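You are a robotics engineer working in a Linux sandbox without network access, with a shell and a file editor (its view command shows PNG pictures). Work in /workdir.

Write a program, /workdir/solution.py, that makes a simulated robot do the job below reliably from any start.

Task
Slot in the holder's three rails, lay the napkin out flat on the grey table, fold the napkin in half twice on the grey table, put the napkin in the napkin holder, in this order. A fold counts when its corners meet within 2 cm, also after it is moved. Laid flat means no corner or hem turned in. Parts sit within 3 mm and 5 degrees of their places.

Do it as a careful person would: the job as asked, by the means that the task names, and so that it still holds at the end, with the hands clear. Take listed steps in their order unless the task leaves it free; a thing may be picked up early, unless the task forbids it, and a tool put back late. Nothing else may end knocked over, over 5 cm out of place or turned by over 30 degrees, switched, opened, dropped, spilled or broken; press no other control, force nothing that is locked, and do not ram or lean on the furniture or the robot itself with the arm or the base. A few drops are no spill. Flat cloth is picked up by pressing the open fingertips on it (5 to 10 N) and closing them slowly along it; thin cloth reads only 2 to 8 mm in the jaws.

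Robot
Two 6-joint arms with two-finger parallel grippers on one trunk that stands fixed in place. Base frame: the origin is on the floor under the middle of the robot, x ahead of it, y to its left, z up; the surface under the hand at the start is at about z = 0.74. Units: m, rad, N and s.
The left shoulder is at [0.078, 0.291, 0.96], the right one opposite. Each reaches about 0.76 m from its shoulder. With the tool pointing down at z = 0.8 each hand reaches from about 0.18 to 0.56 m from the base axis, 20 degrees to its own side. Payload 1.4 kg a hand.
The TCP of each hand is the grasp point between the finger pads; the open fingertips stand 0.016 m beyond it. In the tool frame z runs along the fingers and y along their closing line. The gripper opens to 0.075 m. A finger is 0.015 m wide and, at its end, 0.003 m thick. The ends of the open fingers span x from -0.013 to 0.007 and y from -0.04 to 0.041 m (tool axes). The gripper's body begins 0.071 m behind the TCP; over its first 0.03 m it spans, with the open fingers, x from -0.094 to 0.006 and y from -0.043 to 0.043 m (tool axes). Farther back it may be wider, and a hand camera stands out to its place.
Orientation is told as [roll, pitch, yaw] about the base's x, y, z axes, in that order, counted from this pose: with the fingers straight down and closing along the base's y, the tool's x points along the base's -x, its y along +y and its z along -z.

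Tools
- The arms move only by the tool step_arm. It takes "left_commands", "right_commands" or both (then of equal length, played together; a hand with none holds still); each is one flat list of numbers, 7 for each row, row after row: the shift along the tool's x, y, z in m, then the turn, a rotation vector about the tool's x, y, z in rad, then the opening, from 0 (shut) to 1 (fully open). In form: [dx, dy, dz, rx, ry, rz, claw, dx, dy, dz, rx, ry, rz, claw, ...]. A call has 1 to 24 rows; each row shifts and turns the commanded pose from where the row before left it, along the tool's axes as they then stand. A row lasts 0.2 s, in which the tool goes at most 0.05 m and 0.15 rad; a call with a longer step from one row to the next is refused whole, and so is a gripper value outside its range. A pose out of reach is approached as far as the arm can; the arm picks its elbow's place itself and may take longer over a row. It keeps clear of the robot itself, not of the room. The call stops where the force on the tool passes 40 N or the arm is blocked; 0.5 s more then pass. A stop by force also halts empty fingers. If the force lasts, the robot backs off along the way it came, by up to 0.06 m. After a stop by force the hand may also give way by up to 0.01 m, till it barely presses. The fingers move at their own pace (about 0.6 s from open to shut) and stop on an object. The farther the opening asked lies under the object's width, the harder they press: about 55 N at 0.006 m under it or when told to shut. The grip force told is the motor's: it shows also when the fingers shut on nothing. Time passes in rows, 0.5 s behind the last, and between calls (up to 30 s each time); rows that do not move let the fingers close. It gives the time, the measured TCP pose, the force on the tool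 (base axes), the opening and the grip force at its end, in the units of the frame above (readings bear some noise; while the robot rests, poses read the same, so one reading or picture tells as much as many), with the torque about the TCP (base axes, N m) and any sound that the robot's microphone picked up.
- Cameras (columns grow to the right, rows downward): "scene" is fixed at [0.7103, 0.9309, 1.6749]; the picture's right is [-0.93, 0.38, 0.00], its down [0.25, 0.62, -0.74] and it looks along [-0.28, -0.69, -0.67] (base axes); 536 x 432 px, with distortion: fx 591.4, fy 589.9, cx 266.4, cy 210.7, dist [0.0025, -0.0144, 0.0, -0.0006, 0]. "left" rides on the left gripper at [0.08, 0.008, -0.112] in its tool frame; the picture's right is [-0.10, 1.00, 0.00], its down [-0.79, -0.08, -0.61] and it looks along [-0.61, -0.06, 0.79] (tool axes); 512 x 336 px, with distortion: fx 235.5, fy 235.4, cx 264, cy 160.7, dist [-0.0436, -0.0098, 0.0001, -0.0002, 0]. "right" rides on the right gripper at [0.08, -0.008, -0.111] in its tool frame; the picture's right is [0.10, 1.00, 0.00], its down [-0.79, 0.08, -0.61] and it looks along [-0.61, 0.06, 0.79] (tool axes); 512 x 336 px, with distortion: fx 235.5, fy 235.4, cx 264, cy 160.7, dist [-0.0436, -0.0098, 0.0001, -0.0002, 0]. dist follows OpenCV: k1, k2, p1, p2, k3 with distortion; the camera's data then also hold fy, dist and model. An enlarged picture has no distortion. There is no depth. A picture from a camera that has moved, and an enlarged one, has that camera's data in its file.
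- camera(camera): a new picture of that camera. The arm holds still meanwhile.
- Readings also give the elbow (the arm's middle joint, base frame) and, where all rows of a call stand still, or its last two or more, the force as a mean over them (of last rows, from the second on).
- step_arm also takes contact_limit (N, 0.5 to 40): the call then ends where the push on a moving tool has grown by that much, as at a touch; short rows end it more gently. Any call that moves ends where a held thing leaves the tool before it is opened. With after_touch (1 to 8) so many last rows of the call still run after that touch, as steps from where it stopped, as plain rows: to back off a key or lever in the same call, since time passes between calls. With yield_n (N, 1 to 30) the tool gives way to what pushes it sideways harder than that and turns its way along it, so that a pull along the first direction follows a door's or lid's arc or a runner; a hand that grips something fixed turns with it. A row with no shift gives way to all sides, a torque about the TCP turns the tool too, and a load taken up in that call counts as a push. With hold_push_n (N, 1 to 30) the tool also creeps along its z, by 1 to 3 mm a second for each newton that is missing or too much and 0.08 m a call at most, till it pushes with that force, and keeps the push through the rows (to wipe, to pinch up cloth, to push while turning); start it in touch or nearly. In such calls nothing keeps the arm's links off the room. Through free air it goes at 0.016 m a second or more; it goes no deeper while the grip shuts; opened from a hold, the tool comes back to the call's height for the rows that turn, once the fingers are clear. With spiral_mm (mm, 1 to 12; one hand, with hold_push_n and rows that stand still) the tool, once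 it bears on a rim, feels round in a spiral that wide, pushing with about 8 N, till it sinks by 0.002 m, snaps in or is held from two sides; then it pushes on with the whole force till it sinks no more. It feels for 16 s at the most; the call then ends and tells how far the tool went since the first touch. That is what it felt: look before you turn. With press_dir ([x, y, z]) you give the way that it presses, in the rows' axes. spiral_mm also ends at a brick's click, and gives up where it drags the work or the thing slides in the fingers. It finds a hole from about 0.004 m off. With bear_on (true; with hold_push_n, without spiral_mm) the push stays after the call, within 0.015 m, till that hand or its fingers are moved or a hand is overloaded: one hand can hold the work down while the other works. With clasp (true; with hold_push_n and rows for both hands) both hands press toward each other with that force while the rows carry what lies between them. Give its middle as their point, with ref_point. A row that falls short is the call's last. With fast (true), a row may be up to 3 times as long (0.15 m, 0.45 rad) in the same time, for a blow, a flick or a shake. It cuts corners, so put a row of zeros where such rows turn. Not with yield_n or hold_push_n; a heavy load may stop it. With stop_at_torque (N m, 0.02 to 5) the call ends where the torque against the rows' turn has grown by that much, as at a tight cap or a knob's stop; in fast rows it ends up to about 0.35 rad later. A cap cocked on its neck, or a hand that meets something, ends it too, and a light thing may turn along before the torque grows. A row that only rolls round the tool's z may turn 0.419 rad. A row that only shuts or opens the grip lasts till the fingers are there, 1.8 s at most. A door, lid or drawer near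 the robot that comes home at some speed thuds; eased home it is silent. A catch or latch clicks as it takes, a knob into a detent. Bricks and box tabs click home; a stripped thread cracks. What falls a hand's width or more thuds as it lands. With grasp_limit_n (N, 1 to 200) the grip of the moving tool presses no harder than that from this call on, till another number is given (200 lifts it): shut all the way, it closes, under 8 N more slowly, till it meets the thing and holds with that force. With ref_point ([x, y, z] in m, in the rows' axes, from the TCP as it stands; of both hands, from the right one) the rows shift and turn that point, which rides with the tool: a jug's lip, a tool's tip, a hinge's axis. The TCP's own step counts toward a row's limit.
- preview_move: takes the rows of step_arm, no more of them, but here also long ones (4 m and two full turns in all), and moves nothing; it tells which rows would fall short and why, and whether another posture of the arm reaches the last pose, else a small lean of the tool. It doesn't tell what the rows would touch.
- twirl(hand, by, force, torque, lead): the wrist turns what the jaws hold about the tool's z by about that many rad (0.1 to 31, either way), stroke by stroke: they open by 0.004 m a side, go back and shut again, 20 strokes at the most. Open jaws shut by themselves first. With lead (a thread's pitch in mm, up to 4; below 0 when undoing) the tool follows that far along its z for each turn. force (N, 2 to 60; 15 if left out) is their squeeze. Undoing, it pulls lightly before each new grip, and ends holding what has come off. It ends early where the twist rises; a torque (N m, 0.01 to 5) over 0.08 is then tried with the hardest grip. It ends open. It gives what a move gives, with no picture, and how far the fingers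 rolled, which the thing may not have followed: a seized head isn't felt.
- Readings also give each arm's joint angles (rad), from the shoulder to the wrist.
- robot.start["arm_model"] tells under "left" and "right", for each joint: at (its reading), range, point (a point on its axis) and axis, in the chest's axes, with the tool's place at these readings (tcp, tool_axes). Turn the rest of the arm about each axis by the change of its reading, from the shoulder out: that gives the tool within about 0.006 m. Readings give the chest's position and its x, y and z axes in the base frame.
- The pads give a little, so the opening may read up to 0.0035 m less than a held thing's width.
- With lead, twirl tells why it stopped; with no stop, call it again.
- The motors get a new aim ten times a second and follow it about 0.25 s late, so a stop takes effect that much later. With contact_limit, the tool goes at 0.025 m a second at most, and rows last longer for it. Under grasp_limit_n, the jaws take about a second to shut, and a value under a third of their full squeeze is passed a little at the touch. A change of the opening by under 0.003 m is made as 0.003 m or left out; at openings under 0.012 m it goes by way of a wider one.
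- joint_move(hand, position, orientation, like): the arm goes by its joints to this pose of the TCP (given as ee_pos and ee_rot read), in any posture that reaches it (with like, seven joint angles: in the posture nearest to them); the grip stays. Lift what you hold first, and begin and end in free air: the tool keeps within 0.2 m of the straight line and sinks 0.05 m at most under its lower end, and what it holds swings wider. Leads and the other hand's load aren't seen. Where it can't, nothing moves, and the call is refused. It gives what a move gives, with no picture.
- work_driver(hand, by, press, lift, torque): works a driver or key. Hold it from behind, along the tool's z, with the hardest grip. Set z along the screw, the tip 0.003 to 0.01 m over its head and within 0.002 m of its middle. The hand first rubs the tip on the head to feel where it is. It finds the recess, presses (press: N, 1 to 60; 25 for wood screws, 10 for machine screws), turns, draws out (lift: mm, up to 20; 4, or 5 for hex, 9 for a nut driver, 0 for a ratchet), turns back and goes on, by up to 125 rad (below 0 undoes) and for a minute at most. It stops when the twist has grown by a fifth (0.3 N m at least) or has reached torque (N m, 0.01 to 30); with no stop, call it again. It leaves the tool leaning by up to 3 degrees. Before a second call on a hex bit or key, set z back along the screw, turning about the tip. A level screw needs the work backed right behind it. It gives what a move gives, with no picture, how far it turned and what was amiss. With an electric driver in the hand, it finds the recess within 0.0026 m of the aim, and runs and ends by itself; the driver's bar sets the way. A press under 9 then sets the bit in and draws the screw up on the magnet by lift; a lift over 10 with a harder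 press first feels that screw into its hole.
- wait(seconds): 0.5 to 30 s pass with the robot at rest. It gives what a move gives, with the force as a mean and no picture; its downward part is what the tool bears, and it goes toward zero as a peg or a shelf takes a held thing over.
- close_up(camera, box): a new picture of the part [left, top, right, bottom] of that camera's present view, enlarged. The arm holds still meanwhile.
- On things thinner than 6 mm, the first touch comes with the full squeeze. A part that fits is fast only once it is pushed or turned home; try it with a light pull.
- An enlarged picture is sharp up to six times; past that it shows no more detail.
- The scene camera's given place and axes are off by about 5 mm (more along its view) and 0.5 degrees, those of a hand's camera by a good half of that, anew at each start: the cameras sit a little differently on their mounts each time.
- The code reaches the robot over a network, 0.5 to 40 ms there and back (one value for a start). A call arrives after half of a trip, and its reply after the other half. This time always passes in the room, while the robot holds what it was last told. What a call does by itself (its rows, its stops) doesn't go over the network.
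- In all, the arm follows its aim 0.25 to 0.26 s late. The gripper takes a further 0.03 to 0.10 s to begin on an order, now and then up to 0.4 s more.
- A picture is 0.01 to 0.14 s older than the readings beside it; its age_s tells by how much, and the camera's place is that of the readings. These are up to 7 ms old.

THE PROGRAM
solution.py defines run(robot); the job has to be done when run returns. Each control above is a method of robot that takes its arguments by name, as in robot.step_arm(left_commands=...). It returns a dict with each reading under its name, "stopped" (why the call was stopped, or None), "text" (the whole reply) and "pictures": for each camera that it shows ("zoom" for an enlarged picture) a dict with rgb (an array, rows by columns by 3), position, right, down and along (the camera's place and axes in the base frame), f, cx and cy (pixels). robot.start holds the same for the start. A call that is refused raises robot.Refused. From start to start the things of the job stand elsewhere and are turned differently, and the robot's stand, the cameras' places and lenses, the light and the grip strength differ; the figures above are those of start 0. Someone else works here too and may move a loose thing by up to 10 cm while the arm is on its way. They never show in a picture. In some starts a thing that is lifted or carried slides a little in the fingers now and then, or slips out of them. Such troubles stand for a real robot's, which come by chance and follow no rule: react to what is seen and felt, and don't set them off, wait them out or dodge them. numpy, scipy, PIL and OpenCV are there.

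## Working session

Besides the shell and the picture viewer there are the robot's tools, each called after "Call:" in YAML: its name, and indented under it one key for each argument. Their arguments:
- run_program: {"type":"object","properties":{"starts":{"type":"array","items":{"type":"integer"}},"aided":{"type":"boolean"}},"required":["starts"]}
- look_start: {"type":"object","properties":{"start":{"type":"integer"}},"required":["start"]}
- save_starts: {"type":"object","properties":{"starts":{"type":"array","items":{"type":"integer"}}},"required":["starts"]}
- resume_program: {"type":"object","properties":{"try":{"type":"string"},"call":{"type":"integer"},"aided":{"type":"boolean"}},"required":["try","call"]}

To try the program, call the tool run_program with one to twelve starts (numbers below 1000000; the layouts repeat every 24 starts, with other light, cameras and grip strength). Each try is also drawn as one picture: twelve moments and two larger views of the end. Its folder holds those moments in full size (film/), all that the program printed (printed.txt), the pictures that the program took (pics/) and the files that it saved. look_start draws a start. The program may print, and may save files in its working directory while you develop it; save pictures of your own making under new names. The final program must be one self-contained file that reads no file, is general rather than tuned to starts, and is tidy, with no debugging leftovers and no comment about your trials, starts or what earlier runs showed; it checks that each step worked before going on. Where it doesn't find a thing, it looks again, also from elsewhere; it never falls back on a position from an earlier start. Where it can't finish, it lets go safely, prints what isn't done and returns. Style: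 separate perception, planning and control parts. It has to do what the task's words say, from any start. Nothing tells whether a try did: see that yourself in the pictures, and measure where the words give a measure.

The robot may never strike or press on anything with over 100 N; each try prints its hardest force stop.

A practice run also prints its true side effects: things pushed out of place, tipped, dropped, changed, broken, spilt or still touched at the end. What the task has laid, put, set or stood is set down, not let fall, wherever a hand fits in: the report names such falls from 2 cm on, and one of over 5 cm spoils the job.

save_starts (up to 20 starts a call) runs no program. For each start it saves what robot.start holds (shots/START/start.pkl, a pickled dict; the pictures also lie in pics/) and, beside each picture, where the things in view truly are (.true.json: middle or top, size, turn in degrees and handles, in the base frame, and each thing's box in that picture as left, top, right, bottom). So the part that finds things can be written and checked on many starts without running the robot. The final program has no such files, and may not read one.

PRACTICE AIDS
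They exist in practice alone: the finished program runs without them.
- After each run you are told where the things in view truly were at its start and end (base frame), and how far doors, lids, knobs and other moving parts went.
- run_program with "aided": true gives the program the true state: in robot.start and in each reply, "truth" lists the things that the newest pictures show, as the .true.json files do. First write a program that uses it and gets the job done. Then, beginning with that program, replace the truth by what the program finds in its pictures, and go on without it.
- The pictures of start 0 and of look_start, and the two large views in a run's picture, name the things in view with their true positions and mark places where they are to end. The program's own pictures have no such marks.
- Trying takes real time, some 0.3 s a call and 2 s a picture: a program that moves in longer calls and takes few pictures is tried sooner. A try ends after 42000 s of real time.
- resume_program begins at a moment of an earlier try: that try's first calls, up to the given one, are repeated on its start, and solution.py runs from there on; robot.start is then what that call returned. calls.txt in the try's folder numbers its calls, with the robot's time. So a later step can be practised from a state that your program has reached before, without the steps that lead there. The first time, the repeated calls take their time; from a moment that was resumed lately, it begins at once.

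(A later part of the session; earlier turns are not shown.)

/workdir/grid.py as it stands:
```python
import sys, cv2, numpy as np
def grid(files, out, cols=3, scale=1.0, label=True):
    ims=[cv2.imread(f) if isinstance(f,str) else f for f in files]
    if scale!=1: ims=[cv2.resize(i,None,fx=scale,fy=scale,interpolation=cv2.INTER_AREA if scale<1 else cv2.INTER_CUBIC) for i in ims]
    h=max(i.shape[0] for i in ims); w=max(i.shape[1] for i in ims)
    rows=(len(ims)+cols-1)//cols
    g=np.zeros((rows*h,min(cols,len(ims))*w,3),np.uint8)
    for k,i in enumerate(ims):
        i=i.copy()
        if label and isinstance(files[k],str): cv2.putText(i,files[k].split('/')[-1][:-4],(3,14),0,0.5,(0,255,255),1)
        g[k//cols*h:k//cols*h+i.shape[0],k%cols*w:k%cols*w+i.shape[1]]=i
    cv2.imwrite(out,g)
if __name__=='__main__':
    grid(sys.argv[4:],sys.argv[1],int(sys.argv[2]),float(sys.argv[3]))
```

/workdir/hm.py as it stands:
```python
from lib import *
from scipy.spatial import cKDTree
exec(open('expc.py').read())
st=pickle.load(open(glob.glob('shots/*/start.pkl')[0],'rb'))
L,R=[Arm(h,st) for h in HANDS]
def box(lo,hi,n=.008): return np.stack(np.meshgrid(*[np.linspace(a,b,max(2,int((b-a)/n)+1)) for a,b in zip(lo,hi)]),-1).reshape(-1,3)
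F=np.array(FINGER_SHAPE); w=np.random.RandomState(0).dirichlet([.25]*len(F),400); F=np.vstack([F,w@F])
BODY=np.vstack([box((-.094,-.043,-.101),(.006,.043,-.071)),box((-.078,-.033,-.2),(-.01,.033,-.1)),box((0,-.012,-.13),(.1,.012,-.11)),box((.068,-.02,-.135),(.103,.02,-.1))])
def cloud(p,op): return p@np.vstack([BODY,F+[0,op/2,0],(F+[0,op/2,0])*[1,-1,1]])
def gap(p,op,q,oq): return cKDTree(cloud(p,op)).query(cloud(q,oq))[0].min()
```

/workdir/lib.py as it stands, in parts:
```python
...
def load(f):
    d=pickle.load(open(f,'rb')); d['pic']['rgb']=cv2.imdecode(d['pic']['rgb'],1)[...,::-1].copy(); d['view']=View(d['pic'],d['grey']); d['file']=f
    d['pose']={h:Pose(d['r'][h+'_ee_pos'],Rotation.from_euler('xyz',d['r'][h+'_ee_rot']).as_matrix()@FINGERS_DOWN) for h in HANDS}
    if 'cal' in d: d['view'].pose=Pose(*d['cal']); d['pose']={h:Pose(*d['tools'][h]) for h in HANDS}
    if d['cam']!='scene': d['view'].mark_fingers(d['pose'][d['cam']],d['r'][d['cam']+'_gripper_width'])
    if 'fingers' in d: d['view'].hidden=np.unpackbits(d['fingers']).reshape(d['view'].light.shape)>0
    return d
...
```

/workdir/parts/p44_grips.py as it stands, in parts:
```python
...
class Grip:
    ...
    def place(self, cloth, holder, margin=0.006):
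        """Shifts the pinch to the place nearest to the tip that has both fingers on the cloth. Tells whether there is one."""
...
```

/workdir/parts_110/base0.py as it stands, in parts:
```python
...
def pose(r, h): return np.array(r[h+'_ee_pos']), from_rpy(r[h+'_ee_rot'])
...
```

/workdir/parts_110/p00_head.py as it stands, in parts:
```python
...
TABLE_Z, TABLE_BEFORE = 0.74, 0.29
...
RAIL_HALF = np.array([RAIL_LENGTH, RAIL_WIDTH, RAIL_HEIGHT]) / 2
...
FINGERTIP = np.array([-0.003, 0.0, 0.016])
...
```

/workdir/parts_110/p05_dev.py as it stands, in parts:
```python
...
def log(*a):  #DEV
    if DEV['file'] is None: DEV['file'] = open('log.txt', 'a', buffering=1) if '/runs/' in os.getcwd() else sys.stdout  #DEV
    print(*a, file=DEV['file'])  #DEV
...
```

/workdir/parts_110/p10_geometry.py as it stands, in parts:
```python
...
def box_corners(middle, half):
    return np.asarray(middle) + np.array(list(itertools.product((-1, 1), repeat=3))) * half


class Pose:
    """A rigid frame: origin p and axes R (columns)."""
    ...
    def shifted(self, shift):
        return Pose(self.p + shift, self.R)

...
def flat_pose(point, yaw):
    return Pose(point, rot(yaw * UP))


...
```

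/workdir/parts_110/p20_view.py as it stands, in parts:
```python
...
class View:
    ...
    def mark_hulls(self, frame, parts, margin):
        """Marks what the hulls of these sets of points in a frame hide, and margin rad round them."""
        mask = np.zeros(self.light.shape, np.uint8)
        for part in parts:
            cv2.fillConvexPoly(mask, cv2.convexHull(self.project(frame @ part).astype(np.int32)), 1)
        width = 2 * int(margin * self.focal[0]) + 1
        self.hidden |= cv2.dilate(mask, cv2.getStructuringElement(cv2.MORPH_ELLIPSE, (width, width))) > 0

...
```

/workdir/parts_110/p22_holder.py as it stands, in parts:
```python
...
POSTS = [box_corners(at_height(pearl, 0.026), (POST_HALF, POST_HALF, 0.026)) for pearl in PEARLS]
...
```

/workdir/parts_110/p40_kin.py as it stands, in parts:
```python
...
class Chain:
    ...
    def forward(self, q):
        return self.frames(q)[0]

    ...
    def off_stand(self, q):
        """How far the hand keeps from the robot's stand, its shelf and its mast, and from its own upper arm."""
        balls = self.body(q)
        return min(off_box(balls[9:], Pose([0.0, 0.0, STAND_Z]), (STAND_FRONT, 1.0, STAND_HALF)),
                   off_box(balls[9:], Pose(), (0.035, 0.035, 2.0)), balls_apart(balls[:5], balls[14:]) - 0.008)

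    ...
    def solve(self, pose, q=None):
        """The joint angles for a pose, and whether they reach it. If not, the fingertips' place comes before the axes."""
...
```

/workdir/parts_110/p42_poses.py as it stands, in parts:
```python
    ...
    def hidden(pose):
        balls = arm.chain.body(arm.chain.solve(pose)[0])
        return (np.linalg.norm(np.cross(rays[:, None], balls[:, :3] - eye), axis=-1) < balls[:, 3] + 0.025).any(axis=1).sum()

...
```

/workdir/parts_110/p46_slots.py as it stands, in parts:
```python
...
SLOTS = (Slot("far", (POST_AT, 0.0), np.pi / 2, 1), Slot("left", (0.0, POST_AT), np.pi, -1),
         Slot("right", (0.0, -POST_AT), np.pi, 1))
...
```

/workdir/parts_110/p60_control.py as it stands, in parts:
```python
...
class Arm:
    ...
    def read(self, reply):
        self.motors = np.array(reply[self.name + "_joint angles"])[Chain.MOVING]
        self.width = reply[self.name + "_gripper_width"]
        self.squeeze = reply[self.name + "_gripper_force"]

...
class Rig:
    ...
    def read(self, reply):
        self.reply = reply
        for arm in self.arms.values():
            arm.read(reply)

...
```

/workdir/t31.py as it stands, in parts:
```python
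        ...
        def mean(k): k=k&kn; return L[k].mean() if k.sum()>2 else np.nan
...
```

```bash
cd /workdir && grep -n "def can_work_at" -A8 parts/p46*.py; grep -n "off_stand" parts/*.py | cut -c1-170; cat > t73.py <<'E'
from hm import *
import re
for run in sorted(glob.glob('runs/111*')):
    for f in sorted(glob.glob(run+'/rec/0[0-5]*.pkl')):
        d=pickle.load(open(f,'rb'))
        if d['tag']=='aim' and d['cam']=='left':
            q=d['qs']['left']; p=Pose(*d['tools']['left'])
            if p.p[0]<.215 and p.p[2]<.8:
                end=L.told.forward(q); end=end.shifted(.025*end.R[:,2])
                print(run[-3:],f[-7:-4],(p@FINGERTIP).round(3),'lean %.2f'%np.arccos(-p.R[2,2]),'told now %.0f end %.0f'%(L.told.off_stand(q)*1000,L.told.off_stand(L.told.solve(end,q)[0])*1000),'true end %.0f'%(1000*L.told.off_stand(L.told.solve(p.shifted(.025*p.R[:,2]),q)[0])))
E
python t73.py
cat > t74.py <<'E'
from lib import *
import re
n=re.findall(r'pic (\d+) left over',open('runs/111_start145/log.txt').read())[-1]
d=load(f'runs/111_start145/rec/{int(n):03d}.pkl'); v=d['view']; h=flat_pose([.54,.305,TABLE_Z],0)
print(v.hidden.mean())
for part in POSTS+[s.place@box_corners(np.zeros(3),RAIL_HALF) for s in SLOTS]:
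    v.mark_hulls(h,[part],0); print(((h@part-v.pose.p)@v.pose.R[:,2]).min().round(3),v.hidden.mean().round(2))
E
python t74.py
```

```text
46:def can_work_at(arm, pose, margin=0.014):
47-    solved = [arm.chain.solve(backed_off(pose, back)) for back in (0.0, 0.04)]
48-    return all(reached and arm.chain.off_stand(q) > margin for q, reached in solved)
49-
50-
51-def rail_grasp(arm, rail, grip):
52-    """The rail's pose with +x on the camera's side, and the tool's pose in its axes. None if it is out of reach."""
53-    for margin in (0.014, 0.003):
54-        options = []
parts/p40_kin.py:62:    def off_stand(self, q):
parts/p42_poses.py:32:            gaps += [arms_apart(now)] + [arm.chain.off_stand(now[arm]) + 0.013 for arm in stage]
parts/p42_poses.py:64:    return reached and arm.chain.off_stand(q) > 0.018
parts/p42_poses.py:79:    return reached and arm.chain.off_stand(q) > 0.022 and off_holder(arm, q, holder) > 0.003
parts/p42_poses.py:107:            if reached and pose.p[0] > NEAREST_X and pose.p[2] > TABLE_Z + 0.1 and arm.chain.off_stand(q) > 0.02:
parts/p46_slots.py:48:    return all(reached and arm.chain.off_stand(q) > margin for q, reached in solved)
parts/p78_fold.py:47:            if all(arm.chain.off_stand(q) > 0.035 for q in hovers.values()):
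147 037 [0.202 0.256 0.775] lean 0.31 told now 34 end 22 true end 16
151 037 [0.205 0.228 0.776] lean 0.29 told now 33 end 18 true end 17
154 037 [0.178 0.186 0.775] lean 0.39 told now 10 end 4 true end 1
0.3393670944940476
0.108 0.34
-0.045 1.0
0.135 1.0
-0.018 1.0
0.011 1.0
-0.025 1.0
0.128 1.0
```

```bash
cd /workdir && ls && wc -l parts/* && cat build.py && cat ed.py
```

```text
an1.py
an10.py
an11.py
an12.py
an13.py
an14.py
an15.py
an16.py
an2.py
an3.py
an4.py
an5.py
an6.py
an7.py
an8.py
an9.py
big.py
build.py
coll.pkl
crop.py
ds.pkl
ds.py
ds1.log
ds1.pkl
ds2.pkl
dv.py
e.py
e1.py
e2.py
e3.py
ed.py
err.pkl
err2.pkl
exp.py
exp_comb.py
exp_full.py
exp_turn.py
expc.py
fc.py
fl.sh
fz.py
gr.py
grid.py
hm.py
lg.sh
lib.py
ly.py
lying.pkl
mock.py
mock2.py
none.py
parts
parts_039
parts_043
parts_049
parts_050
parts_061
parts_072
parts_076
parts_078
parts_082
parts_090
parts_094
parts_101
parts_102
parts_104
parts_110
pics
pin.py
plan.py
pv.py
rt.py
runs
sheet.py
shots
solution.py
st.py
start0
sv.py
t1.py
t10.py
t11.py
t12.py
t13.py
t14.py
t15.py
t16.py
t17.py
t18.py
t19.py
t2.py
t20.py
t21.py
t22.py
t23.py
t24.py
t25.py
t26.py
t27.py
t28.py
t29.py
t3.py
t30.py
t31.py
t32.py
t33.py
t4.py
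t40.py
t41.py
t42.py
t43.py
t44.py
t45.py
t46.py
t47.py
t48.py
t49.py
t5.py
t51.py
t52.py
t53.py
t54.py
t6.py
t60.py
t61.py
t62.py
t63.py
t64.py
t65.py
t66.py
t67.py
t68.py
t69.py
t7.py
t70.py
t71.py
t72.py
t73.py
t74.py
t75.py
t76.py
t77.py
t78.py
t79.py
t8.py
t9.py
tl.sh
v.py
view
zc.py
    18 parts/base0.py
    93 parts/dev.py
    35 parts/p00_head.py
    70 parts/p05_dev.py
    95 parts/p10_geometry.py
   185 parts/p20_view.py
   103 parts/p22_holder.py
    93 parts/p24_calibration.py
   116 parts/p26_rails.py
   115 parts/p30_napkin.py
    76 parts/p32_sheet.py
    21 parts/p34_hems.py
   108 parts/p40_kin.py
   132 parts/p42_poses.py
   220 parts/p44_grips.py
   112 parts/p45_folds.py
    97 parts/p46_slots.py
   246 parts/p60_control.py
   184 parts/p70_job.py
   155 parts/p72_cloth.py
   206 parts/p74_spread.py
   233 parts/p76_rails.py
   272 parts/p78_fold.py
    47 parts/p90_run.py
  3032 total
import sys,glob,re
src=''.join(open(f).read() for f in sorted(glob.glob('/workdir/parts/p[0-9]*.py')))
if len(sys.argv)>1 and sys.argv[1]!='final':
    for a in sys.argv[1:]: src+='\n'+open(a).read()
else:
    src=''.join(l for l in src.splitlines(True) if not l.rstrip().endswith('#DEV'))
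open('/workdir/solution.py','w').write(src); compile(src,'solution.py','exec'); print(len(src.splitlines()),'lines')
import glob
def sub(p,a,b,n=1):
    p=glob.glob(f'/workdir/parts/{p}*.py')[0] if not p.endswith('.py') else p
    s=open(p).read(); assert s.count(a)>=1,(p,a); assert n==0 or s.count(a)==n,(p,a,s.count(a)); open(p,'w').write(s.replace(a,b))
def cut(p,a,b,new=''):
    """replace from marker a up to (not including) marker b (None = end of file)"""
    p=glob.glob(f'/workdir/parts/{p}*.py')[0] if not p.endswith('.py') else p
    s=open(p).read(); i=s.index(a); j=len(s) if b is None else s.index(b,i+1); open(p,'w').write(s[:i]+new+s[j:])
```

```bash
cd /workdir && cat parts/p00* parts/p05* parts/p10* parts/p20*
```

```text
"""Builds the napkin holder, spreads the napkin, folds it twice and puts it in the holder."""

import copy
import itertools

import cv2
import numpy as np
from scipy import ndimage
from scipy.spatial.transform import Rotation

HANDS = ("left", "right")
TABLE_Z, TABLE_BEFORE = 0.74, 0.29
NEAREST_X = 0.21
STAND_FRONT, STAND_Z, STAND_HALF = 0.16, 0.82, 0.03

# The holder, measured from the middle of its underside.
BASE_HALF, BASE_TOP = 0.127, 0.008
MIRROR_HALF = 0.104
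POST_AT, POST_HALF, POST_TOP = 0.115, 0.010, 0.038
CHEEK_TOP = 0.0275
PEARL_Z, PEARL_RADIUS = 0.0445, 0.007
PEARLS = np.array([[x, y, PEARL_Z] for x in (-POST_AT, POST_AT) for y in (-POST_AT, POST_AT)])

RAIL_LENGTH, RAIL_WIDTH, RAIL_HEIGHT = 0.208, 0.012, 0.024
RAIL_HALF = np.array([RAIL_LENGTH, RAIL_WIDTH, RAIL_HEIGHT]) / 2
LYING_HALF = RAIL_HALF[[0, 2, 1]]
DEBUG = {}  #DEV

JAW_TRAVEL = 0.075
FINGERTIP = np.array([-0.003, 0.0, 0.016])
FINGER_SHAPE = ((0.005, 0, 0.016), (0.005, 0.003, 0.016), (-0.010, 0, 0.016), (0.015, 0.016, -0.05),
                (0.017, 0.019, -0.069), (-0.05, 0, -0.069), (0.0, 0.019, -0.075))

NAPKIN_SIDE = 0.33
SPREAD, HALVED, QUARTERED = (NAPKIN_SIDE / np.array(parts) for parts in ((2, 2), (2, 4), (4, 4)))
import sys, os, time, pickle  #DEV
np.set_printoptions(precision=4, suppress=True, linewidth=190)  #DEV
DEV = dict(pics=[], t0=time.time(), file=None, truth=None, tag='')  #DEV
def log(*a):  #DEV
    if DEV['file'] is None: DEV['file'] = open('log.txt', 'a', buffering=1) if '/runs/' in os.getcwd() else sys.stdout  #DEV
    print(*a, file=DEV['file'])  #DEV
def record(rig, camera, picture, reply, view):  #DEV
    watch()  #DEV
    DEV['truth'] = reply.get('truth', DEV['truth']); n = len(DEV['pics']); DEV['pics'].append(n)  #DEV
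    os.makedirs('rec', exist_ok=True)  #DEV
    pic = dict(picture); pic['rgb'] = cv2.imencode('.png', picture['rgb'][..., ::-1])[1]  #DEV
    pickle.dump(dict(pic=pic, cam=camera, tag=DEV['tag'], grey=rig.grey[camera], truth=reply.get('truth'), fingers=np.packbits(view.hidden), cal=(view.pose.p, view.pose.R), tools={h: (a.pose.p, a.pose.R) for h, a in rig.arms.items()}, qs={h: a.q for h, a in rig.arms.items()}, lead={h: a.lead for h, a in rig.arms.items()}, lag={h: a.aim_q - a.q for h, a in rig.arms.items()}, r={k: v for k, v in rig.reply.items() if k not in ('pictures', 'text', 'truth')}), open(f'rec/{n:03d}.pkl', 'wb'))  #DEV
    log(f'  pic {n} {camera} {DEV["tag"]}')  #DEV
def trace(rig, chunks):  #DEV
    watch()  #DEV
    for l in rig.reply['text'].splitlines():  #DEV
        if not l.startswith(('left_', 'right_', 'time_s', 'chest', 'left joints allow', 'right joints allow', 'truth', 'stops so far')): log('    TEXT', l[:300])  #DEV
    for a, c in chunks.items(): log(f"    t={rig.reply['time_s']:.1f} real={time.time()-DEV['t0']:.0f} {a.name[0]} n={len(c)} tip={(a.tip*1000).round(1)} miss={(a.miss*1000).round(1)} rot={np.degrees(rotvec(a.goal.R@a.pose.R.T)).round(1)} lag={((a.aim_q-a.q)*1000).round(0)} F={rig.reply[a.name+'_wrist_force']} w={a.width} gf={a.squeeze} {rig.reply['stopped'] or ''}")  #DEV
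def truth(name): return [t for t in DEV['truth'] if t['name'] == name]  #DEV
def start_number(): return int(os.getcwd().split('start')[-1].split('_')[0])  #DEV
DEV['limit'] = 1500  #DEV
def watch():  #DEV
    if '/runs/' in os.getcwd() and time.time() - DEV['t0'] > DEV['limit']: raise KeyboardInterrupt('watchdog')  #DEV
class Counted:  #DEV
    def __init__(s, robot, n=0): s.r = robot; s.start = robot.start; s.Refused = robot.Refused; DEV['calls'] = n  #DEV
    def __getattr__(s, k):  #DEV
        def f(**kw): r = getattr(s.r, k)(**kw); DEV['calls'] += 1; return r  #DEV
        return f  #DEV
def checkpoint(b, name, **extra):  #DEV
    c = b.calibration; d = dict(start=b.rig.robot.start, calls=DEV['calls'], state=c.state, spread=c.spread, reply={k: v for k, v in b.rig.reply.items() if k != 'pictures'}, slotted=[(p.p, p.R) for p in b.slotted], extra=extra, arms={h: {k: getattr(a, k) for k in ('aim_q', 'goal_q', 'lead', 'push', 'opening', 'motors')} for h, a in b.rig.arms.items()})  #DEV
    pickle.dump(d, open(f'ck_{name}.pkl', 'wb')); log('CHECKPOINT', name, 'call', DEV['calls'])  #DEV
def restore(cls, robot, file):  #DEV
    DEV['t0'] = time.time(); d = pickle.load(open(file, 'rb')); r = Counted(robot, d['calls']); r.start = d['start']; b = cls(r)  #DEV
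    b.calibration = c = Calibration(b.arms, Pose()); c.state, c.spread = d['state'], d['spread']; b.rig.read(d['reply']); b.slotted = [Pose(*p) for p in d['slotted']]  #DEV
    for h, a in b.rig.arms.items():  #DEV
        a.__dict__.update(d['arms'][h]); a.calibrate(c.state[c.part[a]][:6], c.state[c.part[a]][6:])  #DEV
    return b, d['extra']  #DEV
def napkin_truth(tag=''):  #DEV
    for t in (truth('napkin') if DEV['truth'] else [])[:1]:  #DEV
        oc = np.array(t['own_corners']); log('NAPKIN', tag, 'open', t['lies_open'], 'top', t['top_z'], (oc * 1000).round().astype(int).tolist(), 'sides', (np.linalg.norm(oc - np.roll(oc, 1, 0), axis=1) * 1000).round())  #DEV
def rail_truth(rail, holder):  #DEV
    if not DEV['truth']: return  #DEV
    H = [t for t in truth('napkin holder') if 'centre' in t]; R = truth('rhinestone rail')  #DEV
    if not H or not R: return log('    truth: none')  #DEV
    H = flat_pose(at_height(H[0]['centre'], TABLE_Z), np.radians(H[0]['yaw'] + 90)); mine = holder.inverse() @ rail  #DEV
    t = min(R, key=lambda t: norm(H.inverse() @ t['centre'] - mine.p))  #DEV
    log('    truth: rail', ((H.inverse() @ t['centre']) * 1000).round(), 'yaw', t['yaw'], 'tilt', t['tilt'], t['foot_top_z'], 'believed', (mine.p * 1000).round(1), round(np.degrees(mine.yaw), 1), 'holder', H.p[:2], round(np.degrees(H.yaw)))  #DEV
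def rails_truth():  #DEV
    H = [t for t in truth('napkin holder') if 'centre' in t] if DEV['truth'] else []  #DEV
    if not H: return None  #DEV
    H = flat_pose(at_height(H[0]['centre'], TABLE_Z), np.radians(H[0]['yaw'] + 90))  #DEV
    return [((H.inverse() @ t['centre']) * 1000).round().astype(int).tolist() + [t['tilt']] for t in truth('rhinestone rail')]  #DEV
def zoom(rig, tag, point, reach=.2): DEV['tag'] = tag; rig.zoom(np.array(point), reach); napkin_truth(tag)  #DEV
def corners_true(): t = truth('napkin') if DEV['truth'] else []; return np.array(t[0]['own_corners']) if t else None  #DEV
def fold_truth(tag):  #DEV
    c = corners_true()  #DEV
    if c is not None: log(tag, 'xy gaps', np.sort(np.linalg.norm(c[:, None, :2] - c[None, :, :2], axis=-1)[np.triu_indices(4, 1)] * 1000).round())  #DEV
def peep(rig, tag, arms):  #DEV
    if DEV.get('peep') or not arms: DEV['tag'] = tag; [rig.look(c) for c in [a.name for a in arms] or ['scene']]  #DEV
def corner_ids(grips):  #DEV
    c = corners_true(); d = [np.linalg.norm((c - g.corner.point)[:, :2], axis=1) for g in grips] if c is not None else []  #DEV
    return ''.join(str(e.argmin()) if e.min() < .03 else 'abcd'[e.argmin()] if e.min() < .07 else '-' for e in d)  #DEV
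def hold_hem(grips): return all(grip.at_corner and abs(wrap(tool_yaw(grip.pose) - heading(grip.hem), np.pi)) < 0.4 for grip in grips)  #DEV
def hem_shot(rig, frames, tag):  #DEV
    f = frames[rig.left]; zoom(rig, 'z-' + tag, f @ [.1, -.08, .03], .16); DEV['tag'] = tag  #DEV
    if corners_true() is not None: log('HEM', tag, rig.left.width, rig.right.width, (f.inverse() @ np.array([*corners_true(), rig.left.tip, rig.right.tip]) * 1000).round().astype(int).tolist())  #DEV
def stack_shot(b, point, yaw, tag):  #DEV
    for name, height, slant in (('low', .17, 1.2), ('top', .26, .3)):  #DEV
        pose = view_pose(b.rig.left, point, yaw, height, slant)  #DEV
        if pose is not None: b.travel({b.rig.left: pose}, JAW_TRAVEL); DEV['tag'] = f'w-{tag}-{name}'; v = b.rig.look('left'); DEV['tag'] = f's-{tag}-{name}'; b.rig.zoom(point, .045, 'left', v); napkin_truth(DEV['tag'])  #DEV


# =============================================================================
# Geometry
# =============================================================================

UP = np.array([0.0, 0.0, 1.0])
FINGERS_DOWN = np.diag([-1.0, 1.0, -1.0])


def unit(v):
    v = np.asarray(v, float)
    return v / max(np.linalg.norm(v), 1e-12)


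def norm(v):
    return float(np.linalg.norm(v))


def rot(vector):
    return cv2.Rodrigues(np.asarray(vector, float).reshape(3, 1))[0]


def rotvec(matrix):
    sine = np.array([matrix[2, 1] - matrix[1, 2], matrix[0, 2] - matrix[2, 0], matrix[1, 0] - matrix[0, 1]]) / 2
    angle = np.arctan2(norm(sine), (np.trace(matrix) - 1) / 2)
    return unit(sine) * angle if angle < 3 else Rotation.from_matrix(matrix).as_rotvec()


def heading(v):
    return float(np.arctan2(v[1], v[0]))


def direction(angle):
    return np.array([np.cos(angle), np.sin(angle), 0.0])


def wrap(angle, period=2 * np.pi):
    return (angle + period / 2) % period - period / 2


def at_height(point, z):
    return np.array([point[0], point[1], z], float)


def box_corners(middle, half):
    return np.asarray(middle) + np.array(list(itertools.product((-1, 1), repeat=3))) * half


class Pose:
    """A rigid frame: origin p and axes R (columns)."""

    def __init__(self, p=(0.0, 0.0, 0.0), R=None):
        self.p = np.array(p, float)
        self.R = np.eye(3) if R is None else np.array(R, float)

    def __matmul__(self, other):
        if isinstance(other, Pose):
            return Pose(self.R @ other.p + self.p, self.R @ other.R)
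        return np.asarray(other, float) @ self.R.T + self.p

    def inverse(self):
        return Pose(-self.R.T @ self.p, self.R.T)

    def shifted(self, shift):
        return Pose(self.p + shift, self.R)

    def turned(self, vector, pivot=None):
        pivot = self.p if pivot is None else pivot
        turn = rot(vector)
        return Pose(pivot + turn @ (self.p - pivot), turn @ self.R)

    def toward(self, other, part):
        return Pose(self.p + part * (other.p - self.p), self.R @ rot(part * rotvec(self.R.T @ other.R)))

    def error_to(self, other):
        """The shift and the turn, in base axes, that lead to another frame."""
        return np.r_[other.p - self.p, rotvec(other.R @ self.R.T)]

    def gap(self, other):
        """Distance and angle to another frame."""
        return norm(other.p - self.p), norm(rotvec(self.R.T @ other.R))

    @property
    def yaw(self):
        return heading(self.R[:, 0])


def flat_pose(point, yaw):
    return Pose(point, rot(yaw * UP))


def tool_axes(yaw, lean=(0.0, 0.0)):
    """Fingers down and turned by yaw, then leaning toward the level vector lean by its length."""
    return rot([lean[1], -lean[0], 0.0]) @ rot(yaw * UP) @ FINGERS_DOWN


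# =============================================================================
# Perception: pictures and colours
# =============================================================================

class View:
    """A picture with its camera model. grey is the table's colour in that camera."""

    def __init__(self, picture, grey=None):
        self.rgb = picture["rgb"]
        axes = np.array([picture["right"], picture["down"], picture["along"]], float).T
        self.pose = Pose(picture["position"], Rotation.from_matrix(axes).as_matrix())
        self.focal = np.array([picture["f"], picture.get("fy", picture["f"])], float)
        self.centre = np.array([picture["cx"], picture["cy"]], float)
        self.dist = np.array(picture.get("dist", np.zeros(5)), float)
        self.size = np.array(self.rgb.shape[1::-1])
        level = max(np.percentile(self.rgb[..., 1], 75), 1.0) if grey is None else np.exp(grey[2])
        logs = np.log(cv2.GaussianBlur(self.rgb.astype(np.float32), (0, 0), 0.6 if level > 80 else 0.9) + np.float32(0.05 * level))
        red, blue = logs[..., 0] - logs[..., 1], logs[..., 2] - logs[..., 1]
        self.light = logs[..., 1]
        self.grey = self.table_colour(red, blue) if grey is None else grey
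        self.red, self.blue = red - np.float32(self.grey[0]), blue - np.float32(self.grey[1])
        self.light = self.light - np.float32(self.grey[2])
        self.hidden = np.zeros(self.light.shape, bool)

    def mark_fingers(self, tool, width):
        """Marks what the gripper that carries the camera hides."""
        parts = [[[0.018, y, z] for y in np.linspace(-0.052, 0.052, 5) for z in (-0.067, -0.1)]]
        parts += [[[x, side * (width / 2 + y), z] for x, y, z in FINGER_SHAPE] for side in (-1, 1)]
        self.mark_hulls(tool, [parts[0], parts[1] + parts[2]] if width < 0.02 else parts, 0.022)

    def mark_hulls(self, frame, parts, margin):
        """Marks what the hulls of these sets of points in a frame hide, and margin rad round them."""
        mask = np.zeros(self.light.shape, np.uint8)
        for part in parts:
            cv2.fillConvexPoly(mask, cv2.convexHull(self.project(frame @ part).astype(np.int32)), 1)
        width = 2 * int(margin * self.focal[0]) + 1
        self.hidden |= cv2.dilate(mask, cv2.getStructuringElement(cv2.MORPH_ELLIPSE, (width, width))) > 0

    def mark_balls(self, balls):
        """Marks what balls, rows of x, y, z and radius, may hide."""
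        mask = self.hidden.astype(np.uint8)
        for centre, radius in zip(balls[:, :3], balls[:, 3] + 0.018):
            depth = (centre - self.pose.p) @ self.pose.R[:, 2]
            if depth > 0.5 * norm(centre - self.pose.p):
                cv2.circle(mask, tuple(int(v) for v in self.project(centre)), int(self.focal[0] * radius / depth), 1, -1)
        self.hidden = mask > 0

    def table_colour(self, red, blue):
        """The commonest colour where the table in front of the robot must lie."""
        x, y = np.meshgrid(np.linspace(0.28, 0.72, 45), np.linspace(-0.55, 0.55, 110))
        pixels = self.project(np.c_[x.ravel(), y.ravel(), np.full(x.size, TABLE_Z)])
        u, v = np.round(pixels[self.shows(pixels)]).astype(int).T
        colours = np.c_[red[v, u], blue[v, u], self.light[v, u]]
        bright = np.percentile(self.light, 75)
        colours = colours[(np.abs(colours[:, :2]).max(axis=1) < 0.25) & (colours[:, 2] > bright - 0.5)
                          & (self.rgb[v, u].max(axis=1) < 245)]
        if len(colours) < 20:
            return np.array([0.0, 0.0, bright])
        trials = colours[::max(1, len(colours) // 150)]
        near = np.abs(trials[:, None, :2] - colours[None, :, :2]).max(axis=2) < 0.02
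        return np.median(colours[near[near.sum(axis=1).argmax()]], axis=0)

    def placed(self, pose):
        """The same picture, taken to be seen from another camera pose."""
        other = copy.copy(self)
        other.pose = pose
        return other

    def project(self, points):
        local = (np.asarray(points, float) - self.pose.p) @ self.pose.R
        x, y = (local[..., i] / np.maximum(local[..., 2], 1e-4) for i in (0, 1))
        k1, k2, p1, p2 = self.dist[:4]
        r2 = np.minimum(x * x + y * y, 2.2)
        scale = 1 + k1 * r2 + k2 * r2 * r2
        bent = np.stack([x * scale + 2 * p1 * x * y + p2 * (r2 + 2 * x * x),
                         y * scale + 2 * p2 * x * y + p1 * (r2 + 2 * y * y)], axis=-1)
        return np.clip(bent * self.focal + self.centre, -1e4, 1e4)

    def rays(self, pixels):
        bent = (np.asarray(pixels, float) - self.centre) / self.focal
        straight = bent
        for _ in range(6):
            r2 = (straight ** 2).sum(axis=-1, keepdims=True)
            straight = bent / (1 + self.dist[0] * r2 + self.dist[1] * r2 * r2)
        return np.concatenate([straight, np.ones_like(straight[..., :1])], axis=-1) @ self.pose.R.T

    def on_level(self, pixels, z):
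        rays = self.rays(pixels)
        return self.pose.p + rays * ((z - self.pose.p[2]) / np.minimum(rays[..., 2:], -1e-3))

    def shows(self, pixels, margin=1):
        return ((pixels >= margin) & (pixels <= self.size - 1 - margin)).all(axis=-1)

    def sample(self, image, pixels):
        """Values of an image of this view at the pixels; 0 outside."""
        pixels = np.asarray(pixels, np.float32)
        grid = pixels if pixels.ndim == 3 else pixels.reshape(-1, 1, 2)
        values = cv2.remap(image.astype(np.float32, copy=False), grid, None, cv2.INTER_LINEAR)
        return values.reshape(pixels.shape[:-1])

    @property
    def purple(self):
        return np.minimum(self.red, self.blue * 1.3)

    @property
    def gold(self):
        return np.maximum(-self.blue - 0.5 * np.maximum(self.red, 0), 0) * (self.red > -0.08)

    @property
    def brass(self):
        """High on a rail's top, whether that shows gold or glares white."""
        return self.gold + self.light

    @property
    def glitter(self):
        return cv2.GaussianBlur(np.abs(self.light - cv2.GaussianBlur(self.light, (0, 0), 1.6)), (0, 0), 1.2)

    @property
    def copper(self):
        return np.clip(self.red, -0.05, 0.3) * (self.blue < 0.1) * (self.blue > -0.4) * np.minimum(np.exp(self.light + 0.7), 1)


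class Chart:
    """A level grid over the table: rows along x, columns along y."""

    def __init__(self, low, high, cell):
        self.low, self.cell = np.array(low[:2], float), cell
        self.shape = tuple(np.ceil((np.array(high[:2]) - self.low) / cell).astype(int) + 1)

    def points(self, z):
        return self.point(np.moveaxis(np.indices(self.shape), 0, -1), z)

    def point(self, index, z):
        xy = self.low + self.cell * np.asarray(index, float)
        return np.concatenate([xy, np.full_like(xy[..., :1], z)], axis=-1)

    def index(self, points):
        return (np.asarray(points, float)[..., :2] - self.low) / self.cell

    def draw(self, view, image, z):
        return view.sample(image, view.project(self.points(z)))


def find_steps(view, image, points, along, toward, reach, least):
    """Looks across model edges for the image's rise in the direction toward.

    Gives the pixels found, the edges' normals in the picture, and which of them count."""
    pixels = view.project(points)
    tangent = view.project(points + 1e-3 * along) - pixels
    tangent /= np.maximum(np.linalg.norm(tangent, axis=1, keepdims=True), 1e-9)
    normal = tangent[:, ::-1] * [1, -1]
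    normal *= np.where(((view.project(points + 1e-3 * toward) - pixels) * normal).sum(axis=1) < 0, -1, 1)[:, None]
    offsets = np.arange(-reach - 3, reach + 3.01, 0.5)
    lines = pixels[:, None] + offsets[None, :, None] * normal[:, None]
    profile = sum(view.sample(image, lines + side * tangent[:, None]) for side in (-1.5, 0, 1.5)) / 3
    rise = ndimage.gaussian_filter1d(profile, 2.0, axis=1, order=1)[:, 5:-5] * 6
    best = (rise * (1 - 0.3 * (offsets[5:-5] / (reach + 1)) ** 2))[:, 1:-1].argmax(axis=1) + 1
    before, peak, after = (rise[np.arange(len(best)), best + i] for i in (-1, 0, 1))
    fine = np.clip(0.5 * (before - after) / np.minimum(before - 2 * peak + after, -1e-6), -1, 1)
    found = pixels + (offsets[5:-5][best] + 0.5 * fine)[:, None] * normal
    return found, normal, view.shows(found, 4) & view.shows(pixels, 4) & (peak > least)


def fit_edges(view, frame, points, found, normal, guess, slack, pivot, scale):
    """Moves a frame so that its points fall on the edges found.

    slack tells how far it may well be from the guess (shift, then turn about the pivot).
    Gives the frame, the errors in pixels and the fit's covariance for errors of one pixel."""
    def pose_of(v):
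        return guess.turned(v[3:], pivot).shifted(v[:3])

    def misfit(v):
        return ((view.project(pose_of(v) @ points) - found) * normal).sum(axis=1)

    turn = rotvec(frame.R @ guess.R.T)
    v = np.r_[frame.p - guess.turned(turn, pivot).p, turn]
    for _ in range(6):
        errors = misfit(v)
        slopes = np.array([(misfit(v + 1e-5 * axis) - errors) / 1e-5 for axis in np.eye(6)]).T
        weights = 1 / (1 + (errors / scale) ** 2) ** 2 / max(scale, 1.0) ** 2
        normal_matrix = slopes.T @ (weights[:, None] * slopes) + np.diag(1 / np.square(slack))
        v = v - np.linalg.solve(normal_matrix, slopes.T @ (weights * errors) + v / np.square(slack))
    return pose_of(v), misfit(v), np.linalg.inv(normal_matrix)
```

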